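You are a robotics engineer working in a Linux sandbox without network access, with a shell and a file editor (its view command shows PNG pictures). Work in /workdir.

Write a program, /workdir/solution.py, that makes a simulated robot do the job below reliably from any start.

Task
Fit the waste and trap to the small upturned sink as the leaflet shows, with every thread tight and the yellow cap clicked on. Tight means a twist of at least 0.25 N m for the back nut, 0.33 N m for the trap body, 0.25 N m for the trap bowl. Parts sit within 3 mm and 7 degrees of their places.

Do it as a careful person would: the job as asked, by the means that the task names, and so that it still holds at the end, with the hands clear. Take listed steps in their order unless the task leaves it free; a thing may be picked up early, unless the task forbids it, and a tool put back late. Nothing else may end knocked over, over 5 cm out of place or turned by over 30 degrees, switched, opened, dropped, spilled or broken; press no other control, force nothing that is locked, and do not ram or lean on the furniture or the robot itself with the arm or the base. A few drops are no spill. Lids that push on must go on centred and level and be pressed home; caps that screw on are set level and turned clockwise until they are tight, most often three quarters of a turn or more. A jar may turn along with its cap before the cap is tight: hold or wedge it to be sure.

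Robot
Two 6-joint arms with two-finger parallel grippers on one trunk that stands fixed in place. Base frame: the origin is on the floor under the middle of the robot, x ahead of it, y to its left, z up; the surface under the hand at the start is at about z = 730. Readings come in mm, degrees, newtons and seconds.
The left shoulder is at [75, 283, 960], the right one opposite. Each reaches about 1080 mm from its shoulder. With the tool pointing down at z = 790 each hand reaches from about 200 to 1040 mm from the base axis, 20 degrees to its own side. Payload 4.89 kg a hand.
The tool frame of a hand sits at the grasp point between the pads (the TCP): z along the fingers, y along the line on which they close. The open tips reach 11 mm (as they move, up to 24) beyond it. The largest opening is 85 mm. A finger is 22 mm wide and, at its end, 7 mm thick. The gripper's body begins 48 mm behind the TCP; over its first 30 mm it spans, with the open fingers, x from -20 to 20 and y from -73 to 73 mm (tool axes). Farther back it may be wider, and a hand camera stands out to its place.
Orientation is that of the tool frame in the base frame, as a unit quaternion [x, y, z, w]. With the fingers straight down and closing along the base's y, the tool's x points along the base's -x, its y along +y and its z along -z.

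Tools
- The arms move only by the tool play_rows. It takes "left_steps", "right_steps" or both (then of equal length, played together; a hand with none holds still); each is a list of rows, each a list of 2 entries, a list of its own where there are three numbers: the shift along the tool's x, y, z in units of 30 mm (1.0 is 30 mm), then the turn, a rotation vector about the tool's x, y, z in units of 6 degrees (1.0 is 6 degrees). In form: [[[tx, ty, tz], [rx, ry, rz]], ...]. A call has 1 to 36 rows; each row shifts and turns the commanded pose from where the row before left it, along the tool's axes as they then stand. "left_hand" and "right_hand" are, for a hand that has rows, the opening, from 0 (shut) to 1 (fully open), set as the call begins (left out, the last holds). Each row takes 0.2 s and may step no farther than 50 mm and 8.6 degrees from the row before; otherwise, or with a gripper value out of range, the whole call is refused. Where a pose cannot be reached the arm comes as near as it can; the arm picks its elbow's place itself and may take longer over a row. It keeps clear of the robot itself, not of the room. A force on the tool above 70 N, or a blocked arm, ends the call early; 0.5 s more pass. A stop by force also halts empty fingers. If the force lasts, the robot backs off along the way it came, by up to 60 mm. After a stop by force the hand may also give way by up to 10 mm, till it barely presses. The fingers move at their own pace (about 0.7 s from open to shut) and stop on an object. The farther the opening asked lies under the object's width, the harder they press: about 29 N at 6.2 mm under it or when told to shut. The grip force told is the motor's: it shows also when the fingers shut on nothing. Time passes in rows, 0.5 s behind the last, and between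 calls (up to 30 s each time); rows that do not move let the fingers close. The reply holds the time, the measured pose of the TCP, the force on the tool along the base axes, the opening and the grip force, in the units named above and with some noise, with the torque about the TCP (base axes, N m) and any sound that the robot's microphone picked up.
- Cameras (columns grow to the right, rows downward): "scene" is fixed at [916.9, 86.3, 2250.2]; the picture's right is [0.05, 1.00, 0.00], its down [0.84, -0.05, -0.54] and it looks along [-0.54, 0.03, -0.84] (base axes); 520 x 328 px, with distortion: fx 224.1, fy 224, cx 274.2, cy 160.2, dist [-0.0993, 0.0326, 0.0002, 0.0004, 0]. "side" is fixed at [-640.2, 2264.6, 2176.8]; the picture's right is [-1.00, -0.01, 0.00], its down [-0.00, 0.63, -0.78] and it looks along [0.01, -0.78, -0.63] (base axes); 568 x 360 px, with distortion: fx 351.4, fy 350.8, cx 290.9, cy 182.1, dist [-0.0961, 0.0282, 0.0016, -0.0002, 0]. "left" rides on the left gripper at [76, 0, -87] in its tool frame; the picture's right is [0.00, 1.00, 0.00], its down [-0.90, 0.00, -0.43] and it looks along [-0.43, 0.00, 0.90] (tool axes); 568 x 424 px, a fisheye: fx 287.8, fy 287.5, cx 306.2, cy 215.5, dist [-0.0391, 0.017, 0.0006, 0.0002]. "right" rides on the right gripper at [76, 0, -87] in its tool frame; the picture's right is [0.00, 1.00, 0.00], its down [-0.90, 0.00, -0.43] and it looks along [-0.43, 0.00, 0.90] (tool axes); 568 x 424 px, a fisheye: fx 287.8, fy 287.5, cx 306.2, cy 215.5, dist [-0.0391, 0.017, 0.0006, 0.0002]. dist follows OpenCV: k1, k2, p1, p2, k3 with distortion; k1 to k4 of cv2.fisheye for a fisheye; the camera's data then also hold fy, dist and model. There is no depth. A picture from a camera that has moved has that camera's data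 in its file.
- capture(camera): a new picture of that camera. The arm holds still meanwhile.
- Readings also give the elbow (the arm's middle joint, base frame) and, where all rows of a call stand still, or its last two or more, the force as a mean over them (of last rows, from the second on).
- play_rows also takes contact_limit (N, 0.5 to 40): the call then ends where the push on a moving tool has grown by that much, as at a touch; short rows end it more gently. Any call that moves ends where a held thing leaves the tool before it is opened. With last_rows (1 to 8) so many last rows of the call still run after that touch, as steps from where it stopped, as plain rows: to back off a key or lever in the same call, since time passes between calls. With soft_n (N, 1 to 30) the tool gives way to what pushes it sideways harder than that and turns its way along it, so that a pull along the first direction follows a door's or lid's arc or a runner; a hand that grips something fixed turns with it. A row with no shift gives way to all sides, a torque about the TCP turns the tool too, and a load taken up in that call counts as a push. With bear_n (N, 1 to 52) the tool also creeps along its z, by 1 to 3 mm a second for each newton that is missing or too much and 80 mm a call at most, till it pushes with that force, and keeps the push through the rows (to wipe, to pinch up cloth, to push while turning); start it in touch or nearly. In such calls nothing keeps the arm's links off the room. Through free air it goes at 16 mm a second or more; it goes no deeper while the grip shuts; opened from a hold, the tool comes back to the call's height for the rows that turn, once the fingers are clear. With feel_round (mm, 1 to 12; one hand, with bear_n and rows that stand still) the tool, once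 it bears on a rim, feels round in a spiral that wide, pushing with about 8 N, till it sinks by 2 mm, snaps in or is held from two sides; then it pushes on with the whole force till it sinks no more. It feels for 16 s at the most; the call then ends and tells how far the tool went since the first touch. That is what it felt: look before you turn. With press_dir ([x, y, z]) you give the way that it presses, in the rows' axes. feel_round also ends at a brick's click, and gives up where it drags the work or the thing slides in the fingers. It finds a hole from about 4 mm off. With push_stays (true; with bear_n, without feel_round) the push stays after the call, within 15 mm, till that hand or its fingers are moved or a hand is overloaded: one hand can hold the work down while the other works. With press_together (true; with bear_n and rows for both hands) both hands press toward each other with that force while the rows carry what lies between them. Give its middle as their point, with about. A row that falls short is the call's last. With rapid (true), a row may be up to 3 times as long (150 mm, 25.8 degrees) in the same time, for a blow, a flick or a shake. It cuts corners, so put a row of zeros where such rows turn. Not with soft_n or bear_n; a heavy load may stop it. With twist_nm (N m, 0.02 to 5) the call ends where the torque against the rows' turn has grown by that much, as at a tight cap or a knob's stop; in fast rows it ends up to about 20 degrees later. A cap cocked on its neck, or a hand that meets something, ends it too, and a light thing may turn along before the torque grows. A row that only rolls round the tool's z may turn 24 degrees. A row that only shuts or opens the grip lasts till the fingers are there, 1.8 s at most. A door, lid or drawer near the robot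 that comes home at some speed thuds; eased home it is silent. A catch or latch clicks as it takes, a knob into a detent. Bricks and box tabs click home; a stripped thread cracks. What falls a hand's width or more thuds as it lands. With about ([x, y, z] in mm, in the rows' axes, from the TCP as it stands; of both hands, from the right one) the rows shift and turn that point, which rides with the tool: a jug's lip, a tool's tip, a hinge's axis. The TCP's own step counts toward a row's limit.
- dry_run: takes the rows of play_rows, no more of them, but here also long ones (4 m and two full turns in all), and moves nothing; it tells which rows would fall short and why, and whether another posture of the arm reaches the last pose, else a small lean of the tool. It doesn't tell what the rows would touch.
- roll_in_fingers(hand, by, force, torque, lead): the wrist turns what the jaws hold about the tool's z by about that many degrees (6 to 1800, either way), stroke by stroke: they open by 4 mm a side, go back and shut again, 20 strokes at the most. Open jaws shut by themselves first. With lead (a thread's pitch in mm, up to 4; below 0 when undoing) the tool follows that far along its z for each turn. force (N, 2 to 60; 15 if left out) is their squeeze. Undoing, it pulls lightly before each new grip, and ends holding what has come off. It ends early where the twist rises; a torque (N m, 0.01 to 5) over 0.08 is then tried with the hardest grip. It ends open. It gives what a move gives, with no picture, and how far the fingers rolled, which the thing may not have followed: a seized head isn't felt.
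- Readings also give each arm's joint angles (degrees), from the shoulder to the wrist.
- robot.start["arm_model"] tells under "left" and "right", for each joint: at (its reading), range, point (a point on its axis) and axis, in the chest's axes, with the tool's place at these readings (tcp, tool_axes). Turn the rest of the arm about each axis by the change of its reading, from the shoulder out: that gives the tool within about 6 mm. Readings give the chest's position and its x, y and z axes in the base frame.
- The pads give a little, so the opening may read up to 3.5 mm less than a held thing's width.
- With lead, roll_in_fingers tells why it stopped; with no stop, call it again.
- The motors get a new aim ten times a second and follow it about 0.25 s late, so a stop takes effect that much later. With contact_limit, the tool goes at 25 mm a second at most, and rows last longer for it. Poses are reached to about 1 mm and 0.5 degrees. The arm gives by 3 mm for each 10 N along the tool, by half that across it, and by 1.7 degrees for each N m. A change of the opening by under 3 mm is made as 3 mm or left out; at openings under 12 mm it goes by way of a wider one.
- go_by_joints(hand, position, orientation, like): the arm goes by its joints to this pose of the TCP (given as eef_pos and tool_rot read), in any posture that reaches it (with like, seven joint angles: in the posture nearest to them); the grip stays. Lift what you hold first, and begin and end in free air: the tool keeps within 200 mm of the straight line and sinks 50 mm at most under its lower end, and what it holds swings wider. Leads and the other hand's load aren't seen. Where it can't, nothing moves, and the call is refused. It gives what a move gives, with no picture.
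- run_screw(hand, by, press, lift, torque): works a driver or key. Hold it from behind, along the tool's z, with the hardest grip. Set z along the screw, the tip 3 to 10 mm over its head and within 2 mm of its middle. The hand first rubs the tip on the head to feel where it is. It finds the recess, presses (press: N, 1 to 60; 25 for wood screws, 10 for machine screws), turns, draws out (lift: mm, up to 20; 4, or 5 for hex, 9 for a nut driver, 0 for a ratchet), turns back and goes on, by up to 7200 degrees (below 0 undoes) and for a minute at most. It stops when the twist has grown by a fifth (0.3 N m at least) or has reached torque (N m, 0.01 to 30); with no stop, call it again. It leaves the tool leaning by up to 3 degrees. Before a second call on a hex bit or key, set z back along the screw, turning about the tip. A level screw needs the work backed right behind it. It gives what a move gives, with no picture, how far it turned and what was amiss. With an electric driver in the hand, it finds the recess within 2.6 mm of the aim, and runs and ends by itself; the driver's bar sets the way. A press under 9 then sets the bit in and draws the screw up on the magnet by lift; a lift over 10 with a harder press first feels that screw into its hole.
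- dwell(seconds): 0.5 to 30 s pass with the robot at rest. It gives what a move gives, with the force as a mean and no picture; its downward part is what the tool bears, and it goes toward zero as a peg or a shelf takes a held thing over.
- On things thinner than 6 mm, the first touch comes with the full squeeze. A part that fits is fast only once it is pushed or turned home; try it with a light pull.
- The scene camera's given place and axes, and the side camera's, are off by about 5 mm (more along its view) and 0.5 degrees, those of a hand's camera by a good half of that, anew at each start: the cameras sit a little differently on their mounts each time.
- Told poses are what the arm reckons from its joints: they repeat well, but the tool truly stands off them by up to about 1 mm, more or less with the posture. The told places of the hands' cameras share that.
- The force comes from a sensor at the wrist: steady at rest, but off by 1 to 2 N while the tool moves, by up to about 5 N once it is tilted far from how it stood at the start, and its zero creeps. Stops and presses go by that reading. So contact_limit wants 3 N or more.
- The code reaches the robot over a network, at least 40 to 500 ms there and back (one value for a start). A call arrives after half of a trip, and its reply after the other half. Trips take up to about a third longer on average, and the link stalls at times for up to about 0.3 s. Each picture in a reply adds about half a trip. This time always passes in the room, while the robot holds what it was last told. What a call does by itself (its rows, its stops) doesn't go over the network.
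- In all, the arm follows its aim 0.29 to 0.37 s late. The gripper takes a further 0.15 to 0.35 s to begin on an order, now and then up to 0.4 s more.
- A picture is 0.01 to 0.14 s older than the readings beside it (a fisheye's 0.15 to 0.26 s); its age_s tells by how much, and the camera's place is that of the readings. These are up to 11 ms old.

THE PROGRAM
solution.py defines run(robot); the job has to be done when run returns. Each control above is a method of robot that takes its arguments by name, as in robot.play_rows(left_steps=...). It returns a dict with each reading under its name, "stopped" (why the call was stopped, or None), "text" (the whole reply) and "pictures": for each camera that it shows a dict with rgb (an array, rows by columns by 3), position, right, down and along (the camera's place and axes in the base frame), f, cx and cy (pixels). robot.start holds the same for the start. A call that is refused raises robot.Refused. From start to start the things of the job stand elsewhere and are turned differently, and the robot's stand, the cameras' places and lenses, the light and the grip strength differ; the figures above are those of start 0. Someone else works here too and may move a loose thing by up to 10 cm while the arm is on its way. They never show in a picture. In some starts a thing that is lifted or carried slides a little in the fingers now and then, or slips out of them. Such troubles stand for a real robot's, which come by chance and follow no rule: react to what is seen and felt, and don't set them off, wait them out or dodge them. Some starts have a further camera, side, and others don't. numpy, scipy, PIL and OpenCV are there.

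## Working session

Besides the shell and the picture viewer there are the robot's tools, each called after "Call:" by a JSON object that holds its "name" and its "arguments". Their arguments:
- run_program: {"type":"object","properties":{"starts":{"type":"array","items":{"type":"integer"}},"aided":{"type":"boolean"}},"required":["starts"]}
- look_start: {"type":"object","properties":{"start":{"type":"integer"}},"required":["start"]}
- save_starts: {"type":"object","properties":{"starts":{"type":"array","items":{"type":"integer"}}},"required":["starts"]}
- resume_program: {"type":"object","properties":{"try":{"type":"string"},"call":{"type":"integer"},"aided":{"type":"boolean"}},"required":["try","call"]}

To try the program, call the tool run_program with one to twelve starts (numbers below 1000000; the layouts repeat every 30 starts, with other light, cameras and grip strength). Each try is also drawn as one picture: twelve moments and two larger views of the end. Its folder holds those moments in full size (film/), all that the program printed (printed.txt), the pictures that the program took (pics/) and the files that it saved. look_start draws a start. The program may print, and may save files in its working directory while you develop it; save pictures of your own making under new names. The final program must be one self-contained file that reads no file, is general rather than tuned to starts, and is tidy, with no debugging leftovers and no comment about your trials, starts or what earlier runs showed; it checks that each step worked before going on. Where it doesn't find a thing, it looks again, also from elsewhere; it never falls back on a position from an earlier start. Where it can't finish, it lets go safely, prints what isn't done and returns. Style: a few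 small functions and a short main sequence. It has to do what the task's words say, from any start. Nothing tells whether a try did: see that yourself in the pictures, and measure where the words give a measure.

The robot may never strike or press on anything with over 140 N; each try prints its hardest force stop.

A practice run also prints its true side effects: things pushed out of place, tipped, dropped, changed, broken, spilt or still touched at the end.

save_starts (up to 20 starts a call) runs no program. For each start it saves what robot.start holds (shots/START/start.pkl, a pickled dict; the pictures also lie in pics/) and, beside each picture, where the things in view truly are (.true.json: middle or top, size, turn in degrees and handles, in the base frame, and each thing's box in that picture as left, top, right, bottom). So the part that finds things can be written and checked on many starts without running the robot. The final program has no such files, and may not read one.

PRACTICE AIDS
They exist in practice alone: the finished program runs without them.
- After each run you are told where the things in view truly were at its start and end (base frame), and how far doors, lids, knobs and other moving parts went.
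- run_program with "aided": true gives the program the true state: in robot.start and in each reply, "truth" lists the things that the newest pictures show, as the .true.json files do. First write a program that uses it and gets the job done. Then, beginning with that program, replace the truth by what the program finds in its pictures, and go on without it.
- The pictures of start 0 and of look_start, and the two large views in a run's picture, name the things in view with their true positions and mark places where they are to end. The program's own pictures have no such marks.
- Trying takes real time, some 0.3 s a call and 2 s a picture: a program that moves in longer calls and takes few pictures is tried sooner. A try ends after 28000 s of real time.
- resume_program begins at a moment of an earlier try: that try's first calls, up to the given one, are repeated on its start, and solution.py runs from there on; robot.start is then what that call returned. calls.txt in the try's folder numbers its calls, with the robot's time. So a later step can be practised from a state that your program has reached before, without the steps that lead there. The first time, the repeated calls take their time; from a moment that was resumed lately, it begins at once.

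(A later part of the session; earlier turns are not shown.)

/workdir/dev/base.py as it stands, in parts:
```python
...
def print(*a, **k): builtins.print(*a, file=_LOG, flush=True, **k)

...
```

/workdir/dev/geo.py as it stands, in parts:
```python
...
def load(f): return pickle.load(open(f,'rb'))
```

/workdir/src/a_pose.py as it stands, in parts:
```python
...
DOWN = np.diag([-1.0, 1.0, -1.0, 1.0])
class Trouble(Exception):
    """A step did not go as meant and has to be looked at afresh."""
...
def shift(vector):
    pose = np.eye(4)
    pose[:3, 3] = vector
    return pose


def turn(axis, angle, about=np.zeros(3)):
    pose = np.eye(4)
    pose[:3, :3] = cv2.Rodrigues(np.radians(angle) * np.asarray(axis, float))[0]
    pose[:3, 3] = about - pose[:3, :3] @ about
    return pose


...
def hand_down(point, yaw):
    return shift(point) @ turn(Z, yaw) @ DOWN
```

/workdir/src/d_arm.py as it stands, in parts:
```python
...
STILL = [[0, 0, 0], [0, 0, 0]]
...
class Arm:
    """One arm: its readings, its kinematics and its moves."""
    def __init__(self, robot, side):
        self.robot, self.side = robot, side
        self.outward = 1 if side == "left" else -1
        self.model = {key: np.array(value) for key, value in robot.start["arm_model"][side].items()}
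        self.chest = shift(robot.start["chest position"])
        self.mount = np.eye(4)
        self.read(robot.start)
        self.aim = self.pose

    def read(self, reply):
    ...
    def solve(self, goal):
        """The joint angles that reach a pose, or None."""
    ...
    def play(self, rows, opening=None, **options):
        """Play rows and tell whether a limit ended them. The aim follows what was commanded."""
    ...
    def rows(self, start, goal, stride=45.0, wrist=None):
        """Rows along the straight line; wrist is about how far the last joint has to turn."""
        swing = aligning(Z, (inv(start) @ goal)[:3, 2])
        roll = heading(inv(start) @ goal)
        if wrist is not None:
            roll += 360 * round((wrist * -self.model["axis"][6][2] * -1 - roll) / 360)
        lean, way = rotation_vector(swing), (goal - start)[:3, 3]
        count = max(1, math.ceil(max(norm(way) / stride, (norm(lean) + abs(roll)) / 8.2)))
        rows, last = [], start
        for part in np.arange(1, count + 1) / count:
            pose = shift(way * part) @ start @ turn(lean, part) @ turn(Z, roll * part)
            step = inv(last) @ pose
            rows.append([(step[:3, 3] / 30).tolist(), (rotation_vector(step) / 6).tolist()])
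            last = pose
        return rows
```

```bash
cd /workdir && cat dev/base.py && cat dev/geo.py && cat lastlog.sh && cat tab.txt | head -120
```

```text
import numpy as np, cv2, json, pickle, math
from scipy.spatial.transform import Rotation as Rot

def rotz(d): return Rot.from_euler('z', d, degrees=True).as_matrix()
def roty(d): return Rot.from_euler('y', d, degrees=True).as_matrix()
def rotx(d): return Rot.from_euler('x', d, degrees=True).as_matrix()
DOWN = np.diag([-1., 1., -1.])

class Arm:
    def __init__(s, robot, side, st):
        s.r, s.side, s.st = robot, side, st
        s.sync()
    def sync(s): s.cp, s.cR = s.p, s.R
    def upd(s, rep):
        s.st.update(rep); return rep
    @property
    def p(s): return np.array(s.st[s.side + '_eef_pos'], float)
    @property
    def R(s): return Rot.from_quat(s.st[s.side + '_tool_rot']).as_matrix()
    @property
    def F(s): return np.array(s.st[s.side + '_ft_force'], float)
    @property
    def T(s): return np.array(s.st[s.side + '_ft_torque'], float)
    @property
    def w(s): return s.st[s.side + '_grip_width']
    @property
    def q(s): return s.st[s.side + '_joint angles']
    def rows(s, p0, R0, p1, R1, step=40., turn=8.):
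        rv = Rot.from_matrix(R0.T @ R1).as_rotvec()
        n = max(1, math.ceil(max(np.linalg.norm(p1 - p0) / step, np.degrees(np.linalg.norm(rv)) / turn)))
        out = []
        for i in range(n):
            Ri = R0 @ Rot.from_rotvec(rv * i / n).as_matrix()
            out.append([list(map(float, Ri.T @ (p1 - p0) / n / 30)), list(map(float, np.degrees(rv) / n / 6))])
        return out
    def play(s, rows, hand=None, **kw):
        rep = None
        for i in range(0, len(rows), 36):
            k = dict(kw); k[s.side + '_steps'] = rows[i:i + 36]
            if hand is not None and i == 0: k[s.side + '_hand'] = float(np.clip(hand / 85., 0, 1))
            rep = s.upd(s.r.play_rows(**k))
            if rep['stopped']: print('  stopped:', rep['stopped'][:90]); s.sync(); break
            for t, r in rows[i:i + 36]:
                s.cp = s.cp + s.cR @ np.array(t, float) * 30
                s.cR = s.cR @ Rot.from_rotvec(np.radians(np.array(r, float) * 6)).as_matrix()
            if 'bear_n' in kw or 'soft_n' in kw: s.sync()
        return rep
    def go(s, p=None, R=None, hand=None, step=40., turn=8., **kw):
        p = s.cp if p is None else np.array(p, float)
        R = s.cR if R is None else R
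        return s.play(s.rows(s.cp, s.cR, p, R, step, turn), hand, **kw)
    def roll(s, deg, per=12., dz=0., **kw):
        n = max(1, math.ceil(abs(deg) / per))
        return s.play([[[0, 0, dz / n / 30], [0, 0, deg / n / 6]]] * n, **kw)
    def still(s, n=2, hand=None, **kw):
        return s.play([[[0, 0, 0], [0, 0, 0]]] * n, hand, **kw)
    def pic(s, name=None):
        rep = s.upd(s.r.capture(camera=s.side))
        pic = rep['pictures'][s.side]
        if name:
            pickle.dump(dict(pic=pic, p=s.p, R=s.R, truth=rep.get('truth'), w=s.w), open(name + '.pkl', 'wb'))
        return pic
    def cam_to(s, c, R, **kw):
        return s.go(np.array(c, float) - R @ np.array([76, 0, -87.]), R, **kw)

def truth(rep, name):
    t = rep.get('truth')
    if isinstance(t, dict): t = t.get('things', t)
    return [x for x in t if x['name'] == name]

CAM = np.array([-0.43, 0, 0.9]); CAM /= np.linalg.norm(CAM)
def tip(w): return math.sqrt(57.1**2 - (w / 2 - 4.9)**2) - 33.3
def show(A, tag, *names):
    t = A.st.get('truth') or []
    s = '; '.join(f"{x['name'].split()[-1]} {[int(v) for v in x['centre']]} y{x['yaw']:.0f} t{x['tilt']}" for x in t if x['name'] in names)
    print(f"[{A.st['time_s']:.0f}] {tag}: p{A.p.tolist()} w{A.w} g{A.st[A.side+'_grasp_force']} F{A.F.tolist()} T{A.T.tolist()} q7 {A.q[6]} | {s}")
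def extra(rep):
    keys = ('time_s', 'head pan', 'left_', 'right_', 'chest', 'left j', 'right j')
    for l in rep['text'].split('\n'):
        if not l.startswith(keys + ('stopped in',)): print('    >', l)
def view(A, c, dist, tilt, yaw=0, name=None):
    Rt = rotz(yaw) @ roty(25.5 - tilt) @ DOWN
    A.cam_to(np.array(c) - Rt @ CAM * dist, Rt); A.still(2)
    if name: return A.pic(name)

import builtins
_LOG = open('log.txt', 'w')
def print(*a, **k): builtins.print(*a, file=_LOG, flush=True, **k)

def precise(A, p, R=None, n=2):
    A.go(p, R)
    for i in range(n):
        e = A.p - A.cp
        A.cp = A.cp + 0.7 * e
        A.cR = Rot.from_rotvec(0.7 * Rot.from_matrix(A.R @ A.cR.T).as_rotvec()).as_matrix() @ A.cR
        if np.linalg.norm(e) < 0.35: break
        A.go(p, R)
import numpy as np, cv2, pickle
def project(pic, P):
    P=np.asarray(P,float); d=P-np.asarray(pic['position'])
    x,y,z=d@np.asarray(pic['right']),d@np.asarray(pic['down']),d@np.asarray(pic['along'])
    k=pic['dist']
    if pic['model']=='fisheye':
        r=np.hypot(x,y)+1e-9; th=np.arctan2(r,z); t2=th*th
        s=th*(1+t2*(k[0]+t2*(k[1]+t2*(k[2]+t2*k[3]))))/r
        return np.stack([pic['cx']+pic['f']*x*s,pic['cy']+pic['fy']*y*s],-1)
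    x,y=x/z,y/z; r2=x*x+y*y; s=1+r2*(k[0]+r2*(k[1]+r2*k[4]))
    return np.stack([pic['cx']+pic['f']*(x*s+2*k[2]*x*y+k[3]*(r2+2*x*x)),pic['cy']+pic['fy']*(y*s+k[2]*(r2+2*y*y)+2*k[3]*x*y)],-1)
def plane(pic,c,u,v,hw,hh,res):
    a=np.arange(-hw,hw,res); b=np.arange(-hh,hh,res)
    P=np.asarray(c,float)+a[None,:,None]*np.asarray(u,float)+b[:,None,None]*np.asarray(v,float)
    uv=project(pic,P).astype(np.float32)
    return cv2.remap(pic['rgb'],uv[...,0],uv[...,1],cv2.INTER_CUBIC)
def facing(pic,c,hw,hh,res,flip=True):
    n=np.asarray(c,float)-pic['position']; n/=np.linalg.norm(n)
    u=np.asarray(pic['right'])-n*(n@pic['right']); u/=np.linalg.norm(u); v=np.cross(n,u)
    s=-1 if flip else 1
    return plane(pic,c,s*u,s*v,hw,hh,res)
def bright(im,p=99.5):
    return np.clip(im.astype(float)*240/np.percentile(im,p),0,255).astype(np.uint8)
def grid(ims,n):
    ims=list(ims)
    while len(ims)%n: ims.append(np.zeros_like(ims[0]))
    return np.vstack([np.hstack(ims[i:i+n]) for i in range(0,len(ims),n)])
def save(name,im): cv2.imwrite('/workdir/pics/'+name+'.png',np.ascontiguousarray(im[...,::-1]))
def load(f): return pickle.load(open(f,'rb'))
#!/bin/bash
n=$(ls runs | tail -1 | cut -d_ -f1); for d in runs/${n}_*; do echo "== $d"; cat $d/log.txt | cut -c1-${1:-220}; tail -8 $d/printed.txt; done
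== 0 L [697.9, 354.9, 1053.2] R [543.3, -295.9, 1095.9] [0.1, -0.0, 959.9] [] ['stopped', 'text', 'time_s', 'left_eef_pos', 'left_tool_rot', 'left_ft_force', 'left_ft_torque', 'left_grip_width', 'left_grasp_force', 'left_joint angles', 'left_elbow', 'right_eef_pos', 'right_tool_rot', 'right_ft_force', 'right_ft_torque', 'right_grip_width', 'right_grasp_force', 'right_joint angles', 'right_elbow', 'chest position', 'chest axes', 'pictures', 'arm_model']
   back nut               [655.0, 278.0, 742.0] [55.0, 55.0, 14.0] 21.0 12 [728.0, 756.0] 
   blanking cap           [627.0, -357.0, 749.0] [22.0, 22.0, 18.0] 175.0 0 [740.0, 758.0] 
   dip tube               [421.0, -277.0, 775.0] [27.0, 27.0, 70.0] -121.0 0 [740.0, 810.0] 
   overflow collar        [598.0, 134.0, 751.0] [84.0, 53.0, 22.0] 71.0 0 [740.0, 762.0] 
   palm brush             [780.0, 675.0, 774.0] [49.0, 49.0, 68.0] 90.0 0 [740.0, 808.0] 
   rubber washer          [470.0, 120.0, 751.0] [57.0, 57.0, 5.0] -90.0 0 [749.0, 754.0] 
   rubber washer          [470.0, 205.0, 751.0] [57.0, 57.0, 5.0] -90.0 0 [749.0, 754.0] 
   small upturned sink    [570.0, -65.0, 811.0] [251.0, 251.0, 142.0] -90.0 0 [740.0, 882.0] 
   tail seal              [692.0, 121.0, 745.0] [38.0, 38.0, 11.0] -24.0 0 [740.0, 751.0] 
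   trap body              [450.0, -366.0, 766.0] [131.0, 55.0, 66.0] -36.0 90 [715.0, 817.0] 
   trap bowl              [589.0, -268.0, 764.0] [56.0, 56.0, 48.0] 178.0 0 [740.0, 788.0] 
   trap seal              [670.0, -250.0, 751.0] [57.0, 57.0, 5.0] -90.0 0 [749.0, 754.0] 
   wooden parts board     [570.0, -65.0, 742.0] [640.0, 300.0, 24.0] -90.0 0 [730.0, 754.0] 
== 1 L [650.5, 432.2, 1084.6] R [551.2, -100.9, 1094.9] [-0.1, -0.1, 960.0] [] 
   back nut               [563.0, 396.0, 737.0] [55.0, 55.0, 14.0] 13.0 0 [730.0, 744.0] 
   blanking cap           [570.0, -283.0, 749.0] [22.0, 22.0, 18.0] 148.0 0 [740.0, 758.0] 
   dip tube               [753.0, -237.0, 775.0] [27.0, 27.0, 70.0] -111.0 0 [740.0, 810.0] 
   overflow collar        [631.0, 220.0, 751.0] [84.0, 53.0, 22.0] 0.0 0 [740.0, 762.0] 
   rubber washer          [520.0, 220.0, 751.0] [57.0, 57.0, 5.0] -90.0 0 [749.0, 754.0] 
   rubber washer          [520.0, 305.0, 751.0] [57.0, 57.0, 5.0] -90.0 0 [749.0, 754.0] 
   small upturned sink    [620.0, 35.0, 811.0] [251.0, 251.0, 142.0] -90.0 0 [740.0, 882.0] 
   tail seal              [765.0, 231.0, 745.0] [38.0, 38.0, 11.0] 100.0 0 [740.0, 751.0] 
   trap body              [475.0, -263.0, 766.0] [131.0, 55.0, 66.0] -90.0 90 [718.0, 815.0] 
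   trap bowl              [644.0, -234.0, 764.0] [56.0, 56.0, 48.0] 175.0 0 [740.0, 788.0] 
   trap seal              [720.0, -150.0, 751.0] [57.0, 57.0, 5.0] -90.0 0 [749.0, 754.0] 
   wooden parts board     [620.0, 35.0, 742.0] [640.0, 300.0, 24.0] -90.0 0 [730.0, 754.0] 
== 2 L [609.2, 278.4, 1096.8] R [659.6, -288.7, 1046.6] [-0.1, 0.0, 960.0] [] 
   back nut               [489.0, 283.0, 742.0] [55.0, 55.0, 14.0] -28.0 11 [728.0, 756.0] 
   blanking cap           [511.0, -402.0, 739.0] [22.0, 22.0, 18.0] -90.0 0 [730.0, 748.0] 
   dip tube               [353.0, -436.0, 744.0] [27.0, 27.0, 70.0] -180.0 90 [726.0, 762.0] 
   overflow collar        [481.0, 120.0, 751.0] [84.0, 53.0, 22.0] 0.0 0 [740.0, 762.0] 
   rubber washer          [370.0, 120.0, 751.0] [57.0, 57.0, 5.0] -90.0 0 [749.0, 754.0] 
   rubber washer          [370.0, 205.0, 751.0] [57.0, 57.0, 5.0] -90.0 0 [749.0, 754.0] 
   small upturned sink    [470.0, -65.0, 811.0] [251.0, 251.0, 142.0] -90.0 0 [740.0, 882.0] 
   tail seal              [571.0, 120.0, 745.0] [38.0, 38.0, 11.0] -2.0 0 [740.0, 751.0] 
   trap body              [370.0, -289.0, 773.0] [131.0, 55.0, 66.0] -90.0 0 [740.0, 806.0] 
   trap bowl              [475.0, -250.0, 764.0] [56.0, 56.0, 48.0] -90.0 0 [740.0, 788.0] 
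   trap seal              [570.0, -250.0, 751.0] [57.0, 57.0, 5.0] -90.0 0 [749.0, 754.0] 
   waste leaflet          [798.0, -100.0, 863.0] [420.0, 193.0, 265.0] -73.0 0 [730.0, 995.0] 
   wooden parts board     [470.0, -65.0, 742.0] [640.0, 300.0, 24.0] -90.0 0 [730.0, 754.0] 
== 3 L [664.6, 260.3, 1078.3] R [534.4, -170.2, 1084.1] [-0.0, -0.0, 960.0] [] 
   back nut               [633.0, 251.0, 747.0] [55.0, 55.0, 14.0] 26.0 0 [740.0, 754.0] 
   blanking cap           [637.0, -384.0, 749.0] [22.0, 22.0, 18.0] -8.0 0 [740.0, 758.0] 
   dip tube               [752.0, -140.0, 754.0] [27.0, 27.0, 70.0] -20.0 72 [729.0, 780.0] 
   overflow collar        [591.0, 138.0, 751.0] [84.0, 53.0, 22.0] -88.0 0 [740.0, 762.0] 
   rubber washer          [470.0, 120.0, 751.0] [57.0, 57.0, 5.0] -90.0 0 [749.0, 754.0] 
   rubber washer          [470.0, 205.0, 751.0] [57.0, 57.0, 5.0] -90.0 0 [749.0, 754.0] 
   small upturned sink    [570.0, -65.0, 811.0] [251.0, 251.0, 142.0] -90.0 0 [740.0, 882.0] 
   tail seal              [661.0, 114.0, 745.0] [38.0, 38.0, 11.0] 43.0 0 [740.0, 751.0] 
   trap body              [457.0, -271.0, 767.0] [131.0, 55.0, 66.0] -180.0 90 [721.0, 813.0] 
   trap bowl              [571.0, -371.0, 764.0] [56.0, 56.0, 48.0] 11.0 0 [740.0, 788.0] 
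   trap seal              [670.0, -250.0, 751.0] [57.0, 57.0, 5.0] -90.0 0 [749.0, 754.0] 
   waste leaflet          [876.0, -148.0, 863.0] [420.0, 193.0, 265.0] -94.0 0 [730.0, 995.0] 
   wooden parts board     [570.0, -65.0, 742.0] [640.0, 300.0, 24.0] -90.0 0 [730.0, 754.0] 
== 4 L [628.7, 500.6, 1053.2] R [548.2, -117.8, 1135.5] [-0.1, -0.2, 959.9] [] 
   back nut               [454.0, 341.0, 747.0] [55.0, 55.0, 14.0] 73.0 0 [740.0, 754.0] 
   blanking cap           [467.0, -320.0, 739.0] [22.0, 22.0, 18.0] -170.0 0 [730.0, 748.0] 
   dip tube               [541.0, -279.0, 775.0] [27.0, 27.0, 70.0] -2.0 0 [740.0, 810.0] 
   overflow collar        [431.0, 220.0, 751.0] [84.0, 53.0, 22.0] 0.0 0 [740.0, 762.0] 
   palm brush             [630.0, 775.0, 774.0] [49.0, 49.0, 68.0] 90.0 0 [740.0, 808.0] 
   rubber washer          [320.0, 220.0, 751.0] [57.0, 57.0, 5.0] -90.0 0 [749.0, 754.0] 
   rubber washer          [320.0, 305.0, 751.0] [57.0, 57.0, 5.0] -90.0 0 [749.0, 754.0] 
   small upturned sink    [420.0, 35.0, 811.0] [251.0, 251.0, 142.0] -90.0 0 [740.0, 882.0] 
   tail seal              [528.0, 232.0, 745.0] [38.0, 38.0, 11.0] 86.0 0 [740.0, 751.0] 
   trap body              [400.0, -286.0, 766.0] [131.0, 55.0, 66.0] 102.0 89 [710.0, 822.0] 
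   trap bowl              [262.0, -186.0, 762.0] [56.0, 56.0, 48.0] -13.0 20 [728.0, 797.0] 
   trap seal              [520.0, -150.0, 751.0] [57.0, 57.0, 5.0] -90.0 0 [749.0, 754.0] 
   waste leaflet          [747.0, 27.0, 863.0] [420.0, 193.0, 265.0] -106.0 0 [730.0, 995.0] 
   wooden parts board     [420.0, 35.0, 742.0] [640.0, 300.0, 24.0] -90.0 0 [730.0, 754.0] 
== 5 L [615.4, 316.7, 1128.8] R [508.6, -235.6, 1110.5] [-0.1, -0.1, 960.1] [] 
   back nut               [533.0, 312.0, 745.0] [55.0, 55.0, 14.0] -14.0 18 [728.0, 762.0] 
   blanking cap           [534.0, -259.0, 749.0] [22.0, 22.0, 18.0] 96.0 0 [740.0, 758.0] 
   dip tube               [667.0, -293.0, 775.0] [27.0, 27.0, 70.0] 40.0 0 [740.0, 810.0] 
   overflow collar        [531.0, 170.0, 751.0] [84.0, 53.0, 22.0] 0.0 0 [740.0, 762.0] 
   rubber washer          [420.0, 170.0, 751.0] [57.0, 57.0, 5.0] -90.0 0 [749.0, 754.0] 
   rubber washer          [420.0, 255.0, 751.0] [57.0, 57.0, 5.0] -90.0 0 [749.0, 754.0] 
   small upturned sink    [520.0, -15.0, 811.0] [251.0, 251.0, 142.0] -90.0 0 [740.0, 882.0] 
   tail seal              [652.0, 171.0, 745.0] [38.0, 38.0, 11.0] -56.0 0 [740.0, 751.0] 
   trap body              [437.0, -367.0, 760.0] [131.0, 55.0, 66.0] 4.0 103 [708.0, 812.0] 
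   trap bowl              [626.0, -369.0, 754.0] [56.0, 56.0, 48.0] 129.0 0 [730.0, 778.0] 
   trap seal              [620.0, -200.0, 751.0] [57.0, 57.0, 5.0] -90.0 0 [749.0, 754.0] 
   wooden parts board     [520.0, -15.0, 742.0] [640.0, 300.0, 24.0] -90.0 0 [730.0, 754.0] 
== 6 L [562.6, 359.7, 1091.4] R [548.2, -116.4, 1050.0] [-0.1, -0.1, 960.0] [] 
   back nut               [662.0, 350.0, 747.0] [55.0, 55.0, 14.0] 166.0 0 [740.0, 754.0] 
   blanking cap           [643.0, -308.0, 739.0] [22.0, 22.0, 18.0] -36.0 0 [730.0, 748.0] 
   dip tube               [594.0, -280.0, 775.0] [27.0, 27.0, 70.0] 3.0 0 [740.0, 810.0] 
   overflow collar        [581.0, 220.0, 751.0] [84.0, 53.0, 22.0] 0.0 0 [740.0, 762.0] 
   rubber washer          [470.0, 220.0, 751.0] [57.0, 57.0, 5.0] -90.0 0 [749.0, 754.0] 
   rubber washer          [470.0, 305.0, 751.0] [57.0, 57.0, 5.0] -90.0 0 [749.0, 754.0] 
   small upturned sink    [570.0, 35.0, 811.0] [251.0, 251.0, 142.0] -90.0 0 [740.0, 882.0] 
   tail seal              [702.0, 259.0, 745.0] [38.0, 38.0, 11.0] 7.0 0 [740.0, 751.0] 
   trap body              [460.0, -188.0, 767.0] [131.0, 55.0, 66.0] -157.0 90 [721.0, 813.0] 
   trap bowl              [556.0, -170.0, 764.0] [56.0, 56.0, 48.0] 0.0 0 [740.0, 788.0] 
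   trap seal              [670.0, -150.0, 751.0] [57.0, 57.0, 5.0] -90.0 0 [749.0, 754.0] 
   waste leaflet          [856.0, -25.0, 863.0] [420.0, 193.0, 265.0] -91.0 0 [730.0, 995.0] 
   wooden parts board     [570.0, 35.0, 742.0] [640.0, 300.0, 24.0] -90.0 0 [730.0, 754.0] 
== 7 L [484.7, 348.8, 1042.3] R [537.4, -158.2, 1099.4] [-0.1, 0.1, 960.0] [] 
   back nut               [515.0, 341.0, 747.0] [55.0, 55.0, 14.0] -13.0 0 [740.0, 754.0] 
   blanking cap           [448.0, -323.0, 739.0] [22.0, 22.0, 18.0] 90.0 180 [730.0, 748.0] 
   dip tube               [656.0, -245.0, 744.0] [27.0, 27.0, 70.0] -97.0 90 [725.0, 763.0] 
   overflow collar        [484.0, 220.0, 751.0] [84.0, 53.0, 22.0] -159.0 0 [740.0, 762.0] 
   rubber washer          [370.0, 220.0, 751.0] [57.0, 57.0, 5.0] -90.0 0 [749.0, 754.0] 
   rubber washer          [370.0, 305.0, 751.0] [57.0, 57.0, 5.0] -90.0 0 [749.0, 754.0] 
   small upturned sink    [470.0, 35.0, 811.0] [251.0, 251.0, 142.0] -90.0 0 [740.0, 882.0] 
   tail seal              [616.0, 256.0, 745.0] [38.0, 38.0, 11.0] -115.0 0 [740.0, 751.0] 
   trap body              [347.0, -183.0, 767.0] [131.0, 55.0, 66.0] 61.0 90 [721.0, 813.0] 
   trap bowl              [475.0, -150.0, 764.0] [56.0, 56.0, 48.0] -90.0 0 [740.0, 788.0] 
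   trap seal              [570.0, -150.0, 751.0] [57.0, 57.0, 5.0] -90.0 0 [749.0, 754.0] 
   waste leaflet          [778.0, 6.0, 863.0] [420.0, 193.0, 265.0] -89.0 0 [730.0, 995.0] 
   wooden parts board     [470.0, 35.0, 742.0] [640.0, 300.0, 24.0] -90.0 0 [730.0, 754.0] 
== 8 L [672.0, 414.1, 1074.5] R [537.8, -158.3, 1073.6] [0.1, -0.0, 960.0] [] 
   back nut               [639.0, 358.0, 746.0] [55.0, 55.0, 14.0] -176.0 20 [729.0, 763.0] 
   blanking cap           [655.0, -205.0, 749.0] [22.0, 22.0, 18.0] -103.0 0 [740.0, 758.0] 
   dip tube               [710.0, -275.0, 775.0] [27.0, 27.0, 70.0] -23.0 0 [740.0, 810.0] 
   overflow collar        [625.0, 265.0, 751.0] [84.0, 53.0, 22.0] 164.0 0 [740.0, 762.0] 
   rubber washer          [520.0, 220.0, 751.0] [57.0, 57.0, 5.0] -90.0 0 [749.0, 754.0] 
   rubber washer          [520.0, 305.0, 751.0] [57.0, 57.0, 5.0] -90.0 0 [749.0, 754.0] 
   small upturned sink    [620.0, 35.0, 811.0] [251.0, 251.0, 142.0] -90.0 0 [740.0, 882.0] 
   tail seal              [739.0, 224.0, 745.0] [38.0, 38.0, 11.0] -113.0 0 [740.0, 751.0] 
```

View /workdir/start0/pics/000_scene.png

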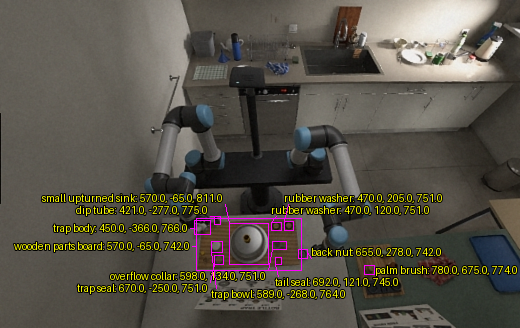

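```bash
cd /workdir && ls pics | head -80; ls runs/027_start11 | head; ls shots | head -40; cat dev/e17.py; python3 - <<'E'
import pickle,numpy as np
s=pickle.load(open('shots/0/start.pkl','rb'))
for side in('left','right'):
    print(side,s['arm_model'][side])
print({k:{kk:(vv if kk!='rgb' else vv.shape) for kk,vv in v.items()} for k,v in s['pictures'].items() if k in('left','scene')})
E
```

```text
a.png
b.png
leaf0.png
leaf1.png
leaf2.png
leaf3.png
leaf4.png
leaf5.png
leaf_all.png
lr0.png
lr1.png
lr2.png
m0.png
m1.png
m2.png
p0.png
p1.png
p2.png
p3.png
c0.pkl
c1.pkl
c2.pkl
calls.txt
film
film.png
log.txt
obs.pkl
pics
printed.txt
0
1
10
11
12
13
14
15
16
17
18
19
2
20
21
22
23
24
25
26
27
28
29
3
4
5
6
7
8
9
def run(robot):
    st = dict(robot.start)
    L, R = Arm(robot, 'left', st), Arm(robot, 'right', st)
    c = np.array([520., -100, 1080])
    R.go(c, rotz(90) @ DOWN)
    L.go(L.cp + [0, 60, 60])
    Rt = rotz(-90) @ roty(25.5 - 90) @ DOWN
    L.cam_to(c + [0, 300, 50], Rt); L.still(2)
    def shot(n):
        pic = L.pic(); pickle.dump(dict(pic=pic, p=R.p, R=R.R, w=R.w), open(n + '.pkl', 'wb'))
    for w in (85, 55, 25, 0):
        R.still(2, hand=w); shot(f'front{w}'); R.pic(f'own{w}')
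    R.go(c, DOWN); R.still(2, hand=55); shot('side')
    R.go(c - [0, 0, 120], DOWN); shot('wrist')
left {'at': [-6.22, 19.34, 0.0, 80.3, 99.59, 89.99, -6.23], 'range': [[-170.0, 170.0], [-95.0, 112.0], [0.0, 0.0], [2.0, 164.0], [-66.0, 273.0], [-170.0, 170.0], [-175.0, 175.0]], 'point': [[60.0, 420.0, 0.0], [75.0, 282.8, 0.0], [75.0, 282.8, 0.0], [200.7, 428.3, 401.0], [584.9, 470.2, 335.4], [598.6, 343.9, 335.4], [698.0, 354.7, 235.3]], 'axis': [[0.0, 0.0, -1.0], [-0.1083, 0.9941, 0.0], [0.0, 0.0, 0.0], [-0.1083, 0.9941, 0.0], [0.1083, -0.9941, 0.0], [0.9941, 0.1083, -0.0008], [0.0008, 0.0002, 1.0]], 'slides': [False, False, False, False, False, False, False], 'tcp': [697.8, 354.7, 93.2], 'tool_axes': [[-1.0, 0.0003, 0.0008], [0.0003, 1.0, -0.0002], [-0.0008, -0.0002, -1.0]]}
right {'at': [-1.17, -1.14, 0.0, 98.01, 96.82, 90.0, -1.14], 'range': [[-170.0, 170.0], [-95.0, 112.0], [0.0, 0.0], [2.0, 164.0], [-66.0, 273.0], [-170.0, 170.0], [-175.0, 175.0]], 'point': [[60.0, -420.0, 0.0], [62.8, -282.0, 0.0], [62.8, -282.0, 0.0], [51.7, -412.8, 424.9], [440.8, -420.8, 378.0], [443.4, -293.8, 378.0], [543.3, -295.8, 278.0]], 'axis': [[0.0, 0.0, 1.0], [0.0203, 0.9998, 0.0], [0.0, 0.0, 0.0], [0.0203, 0.9998, 0.0], [-0.0203, -0.9998, 0.0], [-0.9998, 0.0203, 0.0007], [-0.0007, 0.0, -1.0]], 'slides': [False, False, False, False, False, False, False], 'tcp': [543.2, -295.8, 135.9], 'tool_axes': [[-1.0, 0.0005, 0.0007], [0.0005, 1.0, 0.0], [-0.0007, 0.0, -1.0]]}
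{'scene': {'position': array([ 916.9,   86.3, 2250.2]), 'right': array([0.0548, 0.9985, 0.    ]), 'down': array([ 0.8394, -0.0461, -0.5415]), 'along': array([-0.5407,  0.0297, -0.8407]), 'f': 224.1, 'cx': 274.2, 'cy': 160.2, 'fy': 224.0, 'dist': array([-0.0993,  0.0326,  0.0002,  0.0004,  0.    ]), 'model': 'radial', 'age_s': 0.031, 'rgb': (328, 520, 3)}, 'left': {'position': array([ 621.4,  354.5, 1139.8]), 'right': array([7.e-04, 1.e+00, 6.e-04]), 'down': array([ 9.032e-01, -9.000e-04,  4.292e-01]), 'along': array([ 4.292e-01,  3.000e-04, -9.032e-01]), 'f': 287.8, 'cx': 306.2, 'cy': 215.5, 'fy': 287.5, 'dist': array([-0.0391,  0.017 ,  0.0006,  0.0002]), 'model': 'fisheye', 'age_s': 0.198, 'rgb': (424, 568, 3)}}
```

```bash
cd /workdir && ls runs/005_start9 runs/005_start9/pics | head -60; ls runs/027_start11/pics | head; cat runs/027_start11/pics/*.json | head -40
```

```text
runs/005_start9:
back nut_0_0.pkl
back nut_50_-20.pkl
back nut_55_-70.pkl
blanking cap_0_0.pkl
blanking cap_50_0.pkl
blanking cap_50_60.pkl
calls.txt
film
film.png
leaf0_-165.pkl
leaf0_-83.pkl
leaf0_0.pkl
leaf0_165.pkl
leaf0_83.pkl
leaf1_-165.pkl
leaf1_-83.pkl
leaf1_0.pkl
leaf1_165.pkl
leaf1_83.pkl
leaf2_-165.pkl
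leaf2_-83.pkl
leaf2_0.pkl
leaf2_165.pkl
leaf2_83.pkl
overflow collar_0_0.pkl
overflow collar_50_-20.pkl
overflow collar_55_-70.pkl
pics
printed.txt
rubber washer_0_0.pkl
rubber washer_50_-20.pkl
rubber washer_55_-70.pkl
solution.py
tail seal_0_0.pkl
tail seal_50_-20.pkl
tail seal_55_-70.pkl
tail_0_-70.pkl
tail_50_-70.pkl
tail_80_-70.pkl
trap body_0_0.pkl
trap body_50_0.pkl
trap body_50_60.pkl
trap bowl_0_0.pkl
trap bowl_50_0.pkl
trap bowl_50_60.pkl
trap seal_0_0.pkl
trap seal_50_0.pkl
trap seal_50_60.pkl

runs/005_start9/pics:
000_left.json
000_left.png
000_right.json
000_right.png
000_scene.json
000_scene.png
000_side.json
000_side.png
006_right.json
465_left.json
465_left.png
467_right.json
467_right.png
475_right.json
475_right.png
484_left.json
484_left.png
485_right.json
485_right.png
{"position": [320.7, 158.4, 977.1], "right": [0.9383, 0.3458, -0.0027], "down": [0.0918, -0.2418, 0.966], "along": [0.3334, -0.9066, -0.2586], "f": 287.8, "cx": 306.2, "cy": 215.5, "fy": 287.5, "dist": [-0.0391, 0.017, 0.0006, 0.0002], "model": "fisheye", "age_s": 0.208}{"position": [453.7, 14.3, 1037.1], "right": [0.9695, -0.2452, 0.0024], "down": [-0.2225, -0.8755, 0.429], "along": [-0.1031, -0.4164, -0.9033], "f": 287.8, "cx": 306.2, "cy": 215.5, "fy": 287.5, "dist": [-0.0391, 0.017, 0.0006, 0.0002], "model": "fisheye", "age_s": 0.16}{"position": [454.8, 14.6, 1031.7], "right": [0.9701, -0.2424, -0.0035], "down": [-0.2174, -0.8763, 0.4301], "along": [-0.1073, -0.4165, -0.9028], "f": 287.8, "cx": 306.2, "cy": 215.5, "fy": 287.5, "dist": [-0.0391, 0.017, 0.0006, 0.0002], "model": "fisheye", "age_s": 0.169}{"position": [320.6, 158.3, 977.2], "right": [0.9383, 0.3457, -0.0026], "down": [0.0918, -0.2419, 0.966], "along": [0.3334, -0.9066, -0.2587], "f": 287.8, "cx": 306.2, "cy": 215.5, "fy":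 287.5, "dist": [-0.0391, 0.017, 0.0006, 0.0002], "model": "fisheye", "age_s": 0.215}{"position": [454.6, 14.8, 1100.3], "right": [0.9703, -0.2418, -0.0033], "down": [-0.2165, -0.875, 0.4331], "along": [-0.1076, -0.4195, -0.9014], "f": 287.8, "cx": 306.2, "cy": 215.5, "fy": 287.5, "dist": [-0.0391, 0.017, 0.0006, 0.0002], "model": "fisheye", "age_s": 0.162}
```

View /workdir/pics/p0.png

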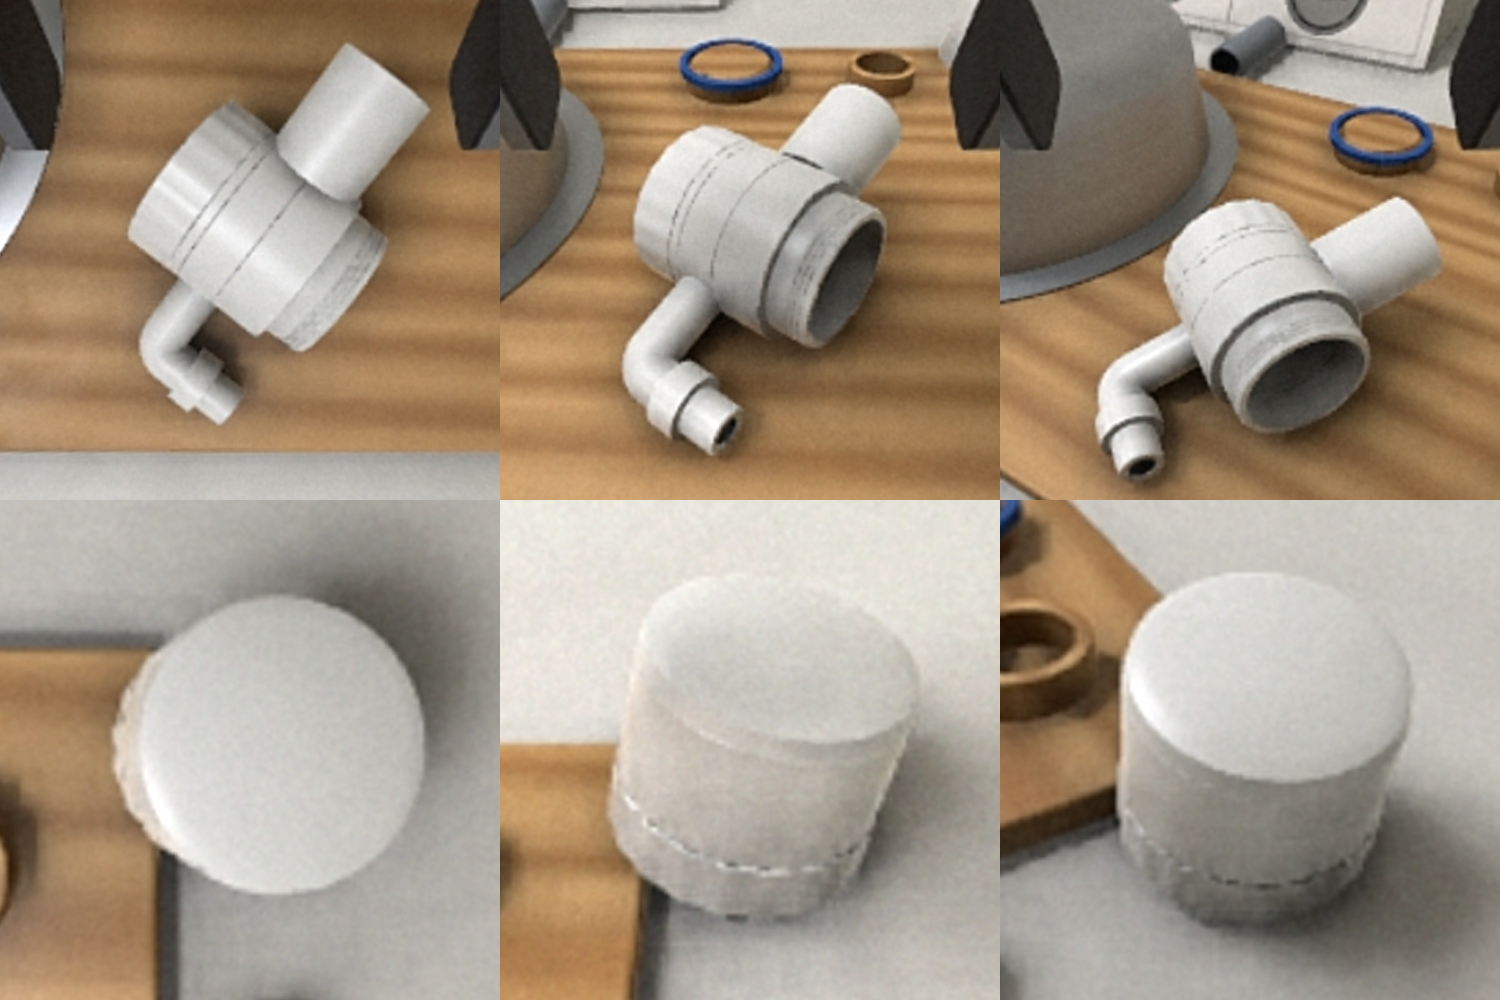

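View /workdir/pics/leaf_all.png

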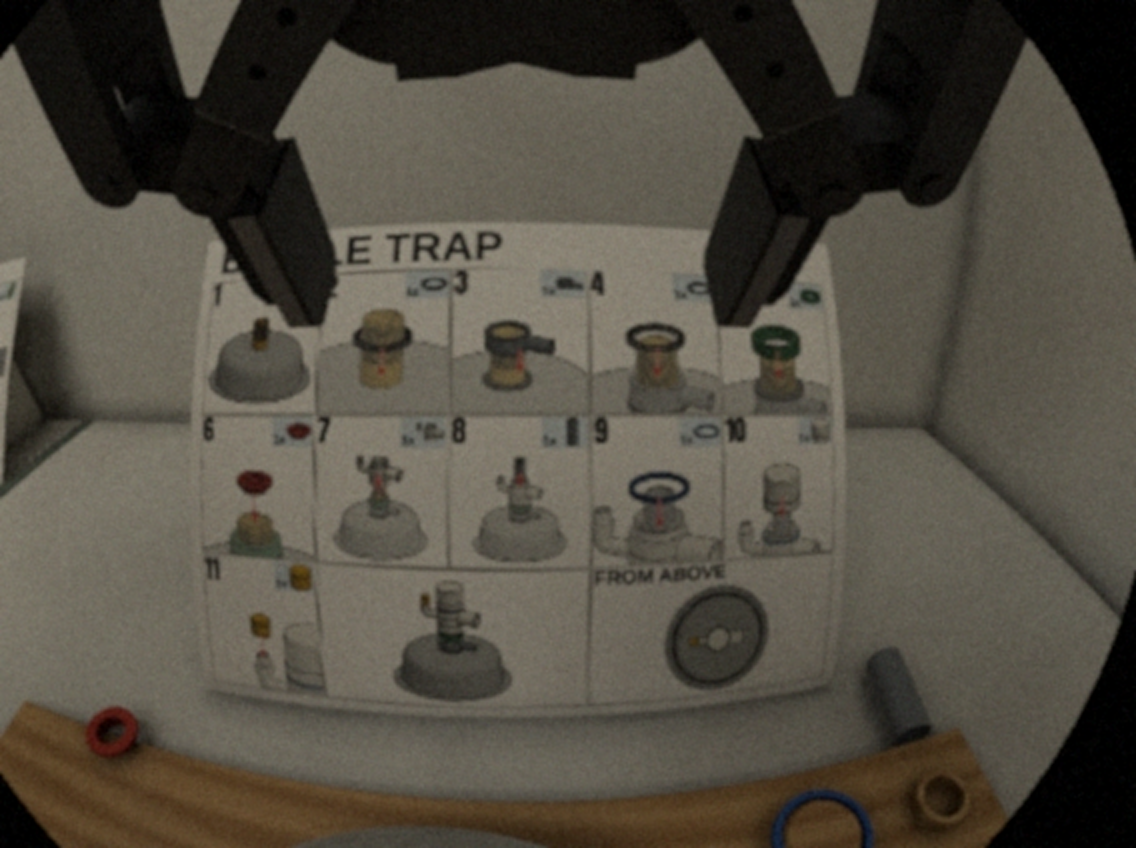

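```bash
cd /workdir && cat dev/e8.py | head -60; echo ------; cat dev/e11.py | head -70; echo -----; cat dev/e16.py | head -60; grep -v "^==" tab.txt | awk '{n=""; for(i=1;i<=NF && $i !~ /^\[/;i++) n=n" "$i; print n}' | sort | uniq -c
```

```text
def run(robot):
    st = dict(robot.start)
    L, R = Arm(robot, 'left', st), Arm(robot, 'right', st)
    S = np.array([421.3, -115, 0.])
    L.go(L.cp + [0, 0, 2]); L.still(1, hand=70); L.go(L.cp + [0, 0, 70]); L.sync()
    L.go(S + [60, 150, 950], rotz(-100) @ DOWN); L.go(S + [100, 160, 900], DOWN); L.pic('a')
    c = np.array([567, 50, 0.])
    precise(L, c + [0, 0, 800], DOWN); L.still(1, hand=52)
    L.go(c + [0, 0, 744 + tip(37)], step=15); L.pic('s0')
    for w in (36, 33, 30, 20):
        L.still(1, hand=w); show(L, 'seal', 'tail seal'); L.pic(f's{w}')
    L.still(1, hand=33); show(L, 'seal', 'tail seal')
    L.go(c + [0, 0, 930]); precise(L, S + [0, 0, 918], DOWN); L.pic('seal'); show(L, 'over', 'tail seal')
    L.go(S + [0, 0, 900], step=4, contact_limit=4); show(L, 'down', 'tail seal')
    L.still(1, hand=52); L.go(S + [0, 0, 950]); show(L, 'away', 'tail seal'); L.pic('seal2')
    L.go(S + [0, 330, 1000]); view(L, S + [0, 0, 900], 300, 75, -70, 'obs0')
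    N = ('trap body', 'tail seal', 'small upturned sink')
    c = np.array([320.3, -342.7, 0.])
    R.go(R.cp + [0, -50, 80]); R.go(c + [0, 0, 950], rotz(45) @ DOWN); R.pic('b')
    Rt = rotz(90) @ DOWN
    precise(R, c + [0, 0, 850], Rt); R.still(1, hand=72); R.go(c + [0, 0, 740 + 28 + tip(54)], step=20)
    R.still(1, hand=40); show(R, 'body', *N)
    R.go(c + [0, 0, 960]); precise(R, S + [0, 0, 945], Rt); R.pic('body'); L.pic('obs1'); show(R, 'over', *N)
    R.go(S + [0, 0, 905], step=4, contact_limit=6); show(R, 'down', *N); L.pic('obs2')
    for k in range(6):
        for i in range(3):
            R.roll(60, per=12, dz=0.45 + (2 if i == 0 else 0), twist_nm=0.3); show(R, 'r', *N)
            if st['stopped']: return
        z = R.p[2]
        R.go(R.cp + [0, 0, 2]); R.still(1, hand=70); R.go(R.cp + [0, 0, 44]); R.roll(-180, per=24); precise(R, S + [0, 0, z + 20]); R.go(S + [0, 0, z]); R.still(1, hand=40)
------
def run(robot):
    st = dict(robot.start)
    L, R = Arm(robot, 'left', st), Arm(robot, 'right', st)
    S = np.array([421.3, -115, 0.])
    N = ('trap body', 'small upturned sink')
    R.roll(18, per=6, bear_n=18); show(R, 'r', *N)
    for k in range(12):
        R.roll(3, per=3, bear_n=18); show(R, 'r', *N)
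        if abs(R.T[2]) > 0.5: break
    R.still(2, bear_n=1); show(R, 'r', *N)
    R.still(1, hand=70); R.go(R.cp + [0, 0, 60]); show(R, 'up', *N); R.pic('top'); L.pic('obs1')
    N = ('trap body', 'dip tube', 'small upturned sink')
    Rt = rotz(0) @ DOWN
    R.go(S + [0, 0, 1020], Rt); R.go(R.cp + [0, 0, 60]); R.pic('top2')
    c = np.array([552, -394, 0.])
    R.go(c + [0, 0, 950], rotz(30) @ DOWN); R.pic('tube0')
    precise(R, c + [0, 0, 860], Rt); R.still(1, hand=50); R.go(c + [0, 0, 810 - 18 + tip(27)], step=20)
    R.still(1, hand=15); show(R, 'tube', *N)
    R.go(c + [0, 0, 1030]); precise(R, S + [0, 0, 1025], Rt); R.pic('tube'); L.pic('obs2'); show(R, 'over', *N)
    R.go(S + [0, 0, 950], step=4, contact_limit=4); show(R, 'down', *N); L.pic('obs3')
    for b in (4, 8, 15, 25):
        R.still(4, bear_n=b); show(R, f'bear{b}', *N)
    R.still(2, bear_n=1); R.still(1, hand=50); R.go(R.cp + [0, 0, 60]); show(R, 'up', *N); L.pic('obs4'); R.pic('top3')
-----
def run(robot):
    st = dict(robot.start)
    L, R = Arm(robot, 'left', st), Arm(robot, 'right', st)
    N = ('trap body', 'blanking cap', 'small upturned sink')
    P = R.p * [1, 1, 0]
    rep = R.go(P + [0, 0, 940], step=3, contact_limit=3); show(R, 'down', *N); extra(rep); R.pic('c0')
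    for b in (4, 8, 12, 16, 22, 28):
        rep = R.still(4, bear_n=b); show(R, f'bear{b}', *N); extra(rep)
    R.still(2, bear_n=1); R.pic('c1')
    for i in range(3):
        R.go(R.cp + [0, 0, 0.7]); show(R, 'pull', *N)
    R.go(R.cp - [0, 0, 2.1]); R.still(4, bear_n=20); R.still(2, bear_n=1)
    R.still(1, hand=40); R.go(R.cp + [0, 0, 70]); show(R, 'up', *N); L.pic('obs'); R.pic('c2')
     30  back nut
     30  blanking cap
     30  dip tube
     30  overflow collar
      3  palm brush
     60  rubber washer
     30  small upturned sink
     30  tail seal
     30  trap body
     30  trap bowl
     30  trap seal
     19  waste leaflet
     30  wooden parts board
```

```bash
cd /workdir && python3 - <<'E'
p='src/d_arm.py'
s=open(p).read()
s=s.replace('''        self.mount = np.eye(4)
''','''        self.wrist_sense = round(self.model["axis"][6] @ self.model["tool_axes"][2])
        self.mount = np.eye(4)
''')
s=s.replace('''            roll += 360 * round((wrist * -self.model["axis"][6][2] * -1 - roll) / 360)
''','''            roll += 360 * round((wrist * self.wrist_sense - roll) / 360)
''')
s=s.rstrip()+'''

    def move(self, goal, stride=45.0, **options):
        return self.play(self.rows(self.aim, goal, stride), **options)

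    def travel(self, goal, height, opening=None):
        """Go to a pose by way of a safe height."""
        joints = self.solve(goal)
        if joints is None:
            raise Trouble("a pose is out of the %s arm's reach" % self.side)
        top = max(height, goal[2, 3])
        first = shift(Z * max(0, top - self.aim[2, 3])) @ self.aim
        second = shift(Z * (top - goal[2, 3])) @ goal
        rows = self.rows(self.aim, first) if top > self.aim[2, 3] + 1 else []
        rows += self.rows(first if rows else self.aim, second, wrist=joints[6] - self.joints[6])
        rows += self.rows(second, goal) if top > goal[2, 3] + 1 else []
        stopped = self.play(rows, opening)
        if stopped or norm((self.pose - goal)[:3, 3]) > 8:
            self.aim = self.pose
            raise Trouble("the %s arm did not arrive: %s" % (self.side, stopped or "it fell short"))

    def grip(self, opening):
        return self.play([STILL], opening)
'''
open(p,'w').write(s)
E
mkdir -p data && cat > dev/collect.py <<'E'

import pickle, time
def run(robot):
    L, R = Arm(robot, 'left'), Arm(robot, 'right')
    T = {}
    for t in robot.start['truth']:
        T.setdefault(t['name'], []).append(t)
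    data = dict(truth=robot.start['truth'], views=[])
    S = np.array(T['small upturned sink'][0]['centre'], float) * [1, 1, 0]
    t0 = time.time()
    def shot(A, goal, tag, height=1000):
        try:
            A.travel(goal, height if norm((goal - A.aim)[:2, 3]) > 150 else 0)
        except Trouble as e:
            print(tag, e); return
        A.play([STILL])
        rep = robot.capture(camera=A.side); A.read(rep)
        data['views'].append(dict(tag=tag, side=A.side, pic=rep['pictures'][A.side], pose=A.pose, w=A.width, truth=rep.get('truth')))
    def at(point, yaw, offset, tilt=0):
        return shift(point) @ turn(Z, yaw) @ turn(Y, -tilt) @ DOWN @ shift(-np.array(offset, float))
    def park(A):
        A.travel(hand_down([450, 500 if A is L else -400, 1120], 0), 1100)
    park(R)
    names = {L: ['rubber washer', 'overflow collar', 'back nut', 'tail seal'], R: ['trap body', 'dip tube', 'trap seal', 'trap bowl', 'blanking cap']}
    for A in (L, R):
        s = A.outward
        if A is L:
            shot(A, hand_down([470, 0, 1200], 0), 'overview')
        top = S + Z * 882
        for yaw, tilt in ((-135, 0), (-45, 0), (45, 0), (135, 0), (80, 30), (-80, 30)):
            shot(A, at(top, yaw, (25, 0, 75), tilt), 'tail', 0)
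        mid = S + [0, s * 275, 740]
        for yaw, off in ((-90, (50, 0, 250)), (0, (30, 0, 250)), (90, (50, 0, 250))):
            shot(A, at(mid, yaw, off), 'survey')
        for n in names[A]:
            c = np.array(T[n][0]['centre'], float)
            for yaw in ((-60, 60) if names[A].index(n) % 2 else (60, -60)):
                off = (15, 0, 120 if T[n][0]['size'][2] > 40 else 105)
                if c[0] - S[0] > 130: off = (15, 0, 135)
                shot(A, at(c, yaw, off), n, 950)
        park(A)
    pickle.dump(data, open('data.pkl', 'wb'))
    print('views', len(data['views']), 'real', round(time.time() - t0))
E
cat src/a_pose.py src/d_arm.py dev/collect.py > solution.py
```

```text
(no output)
```

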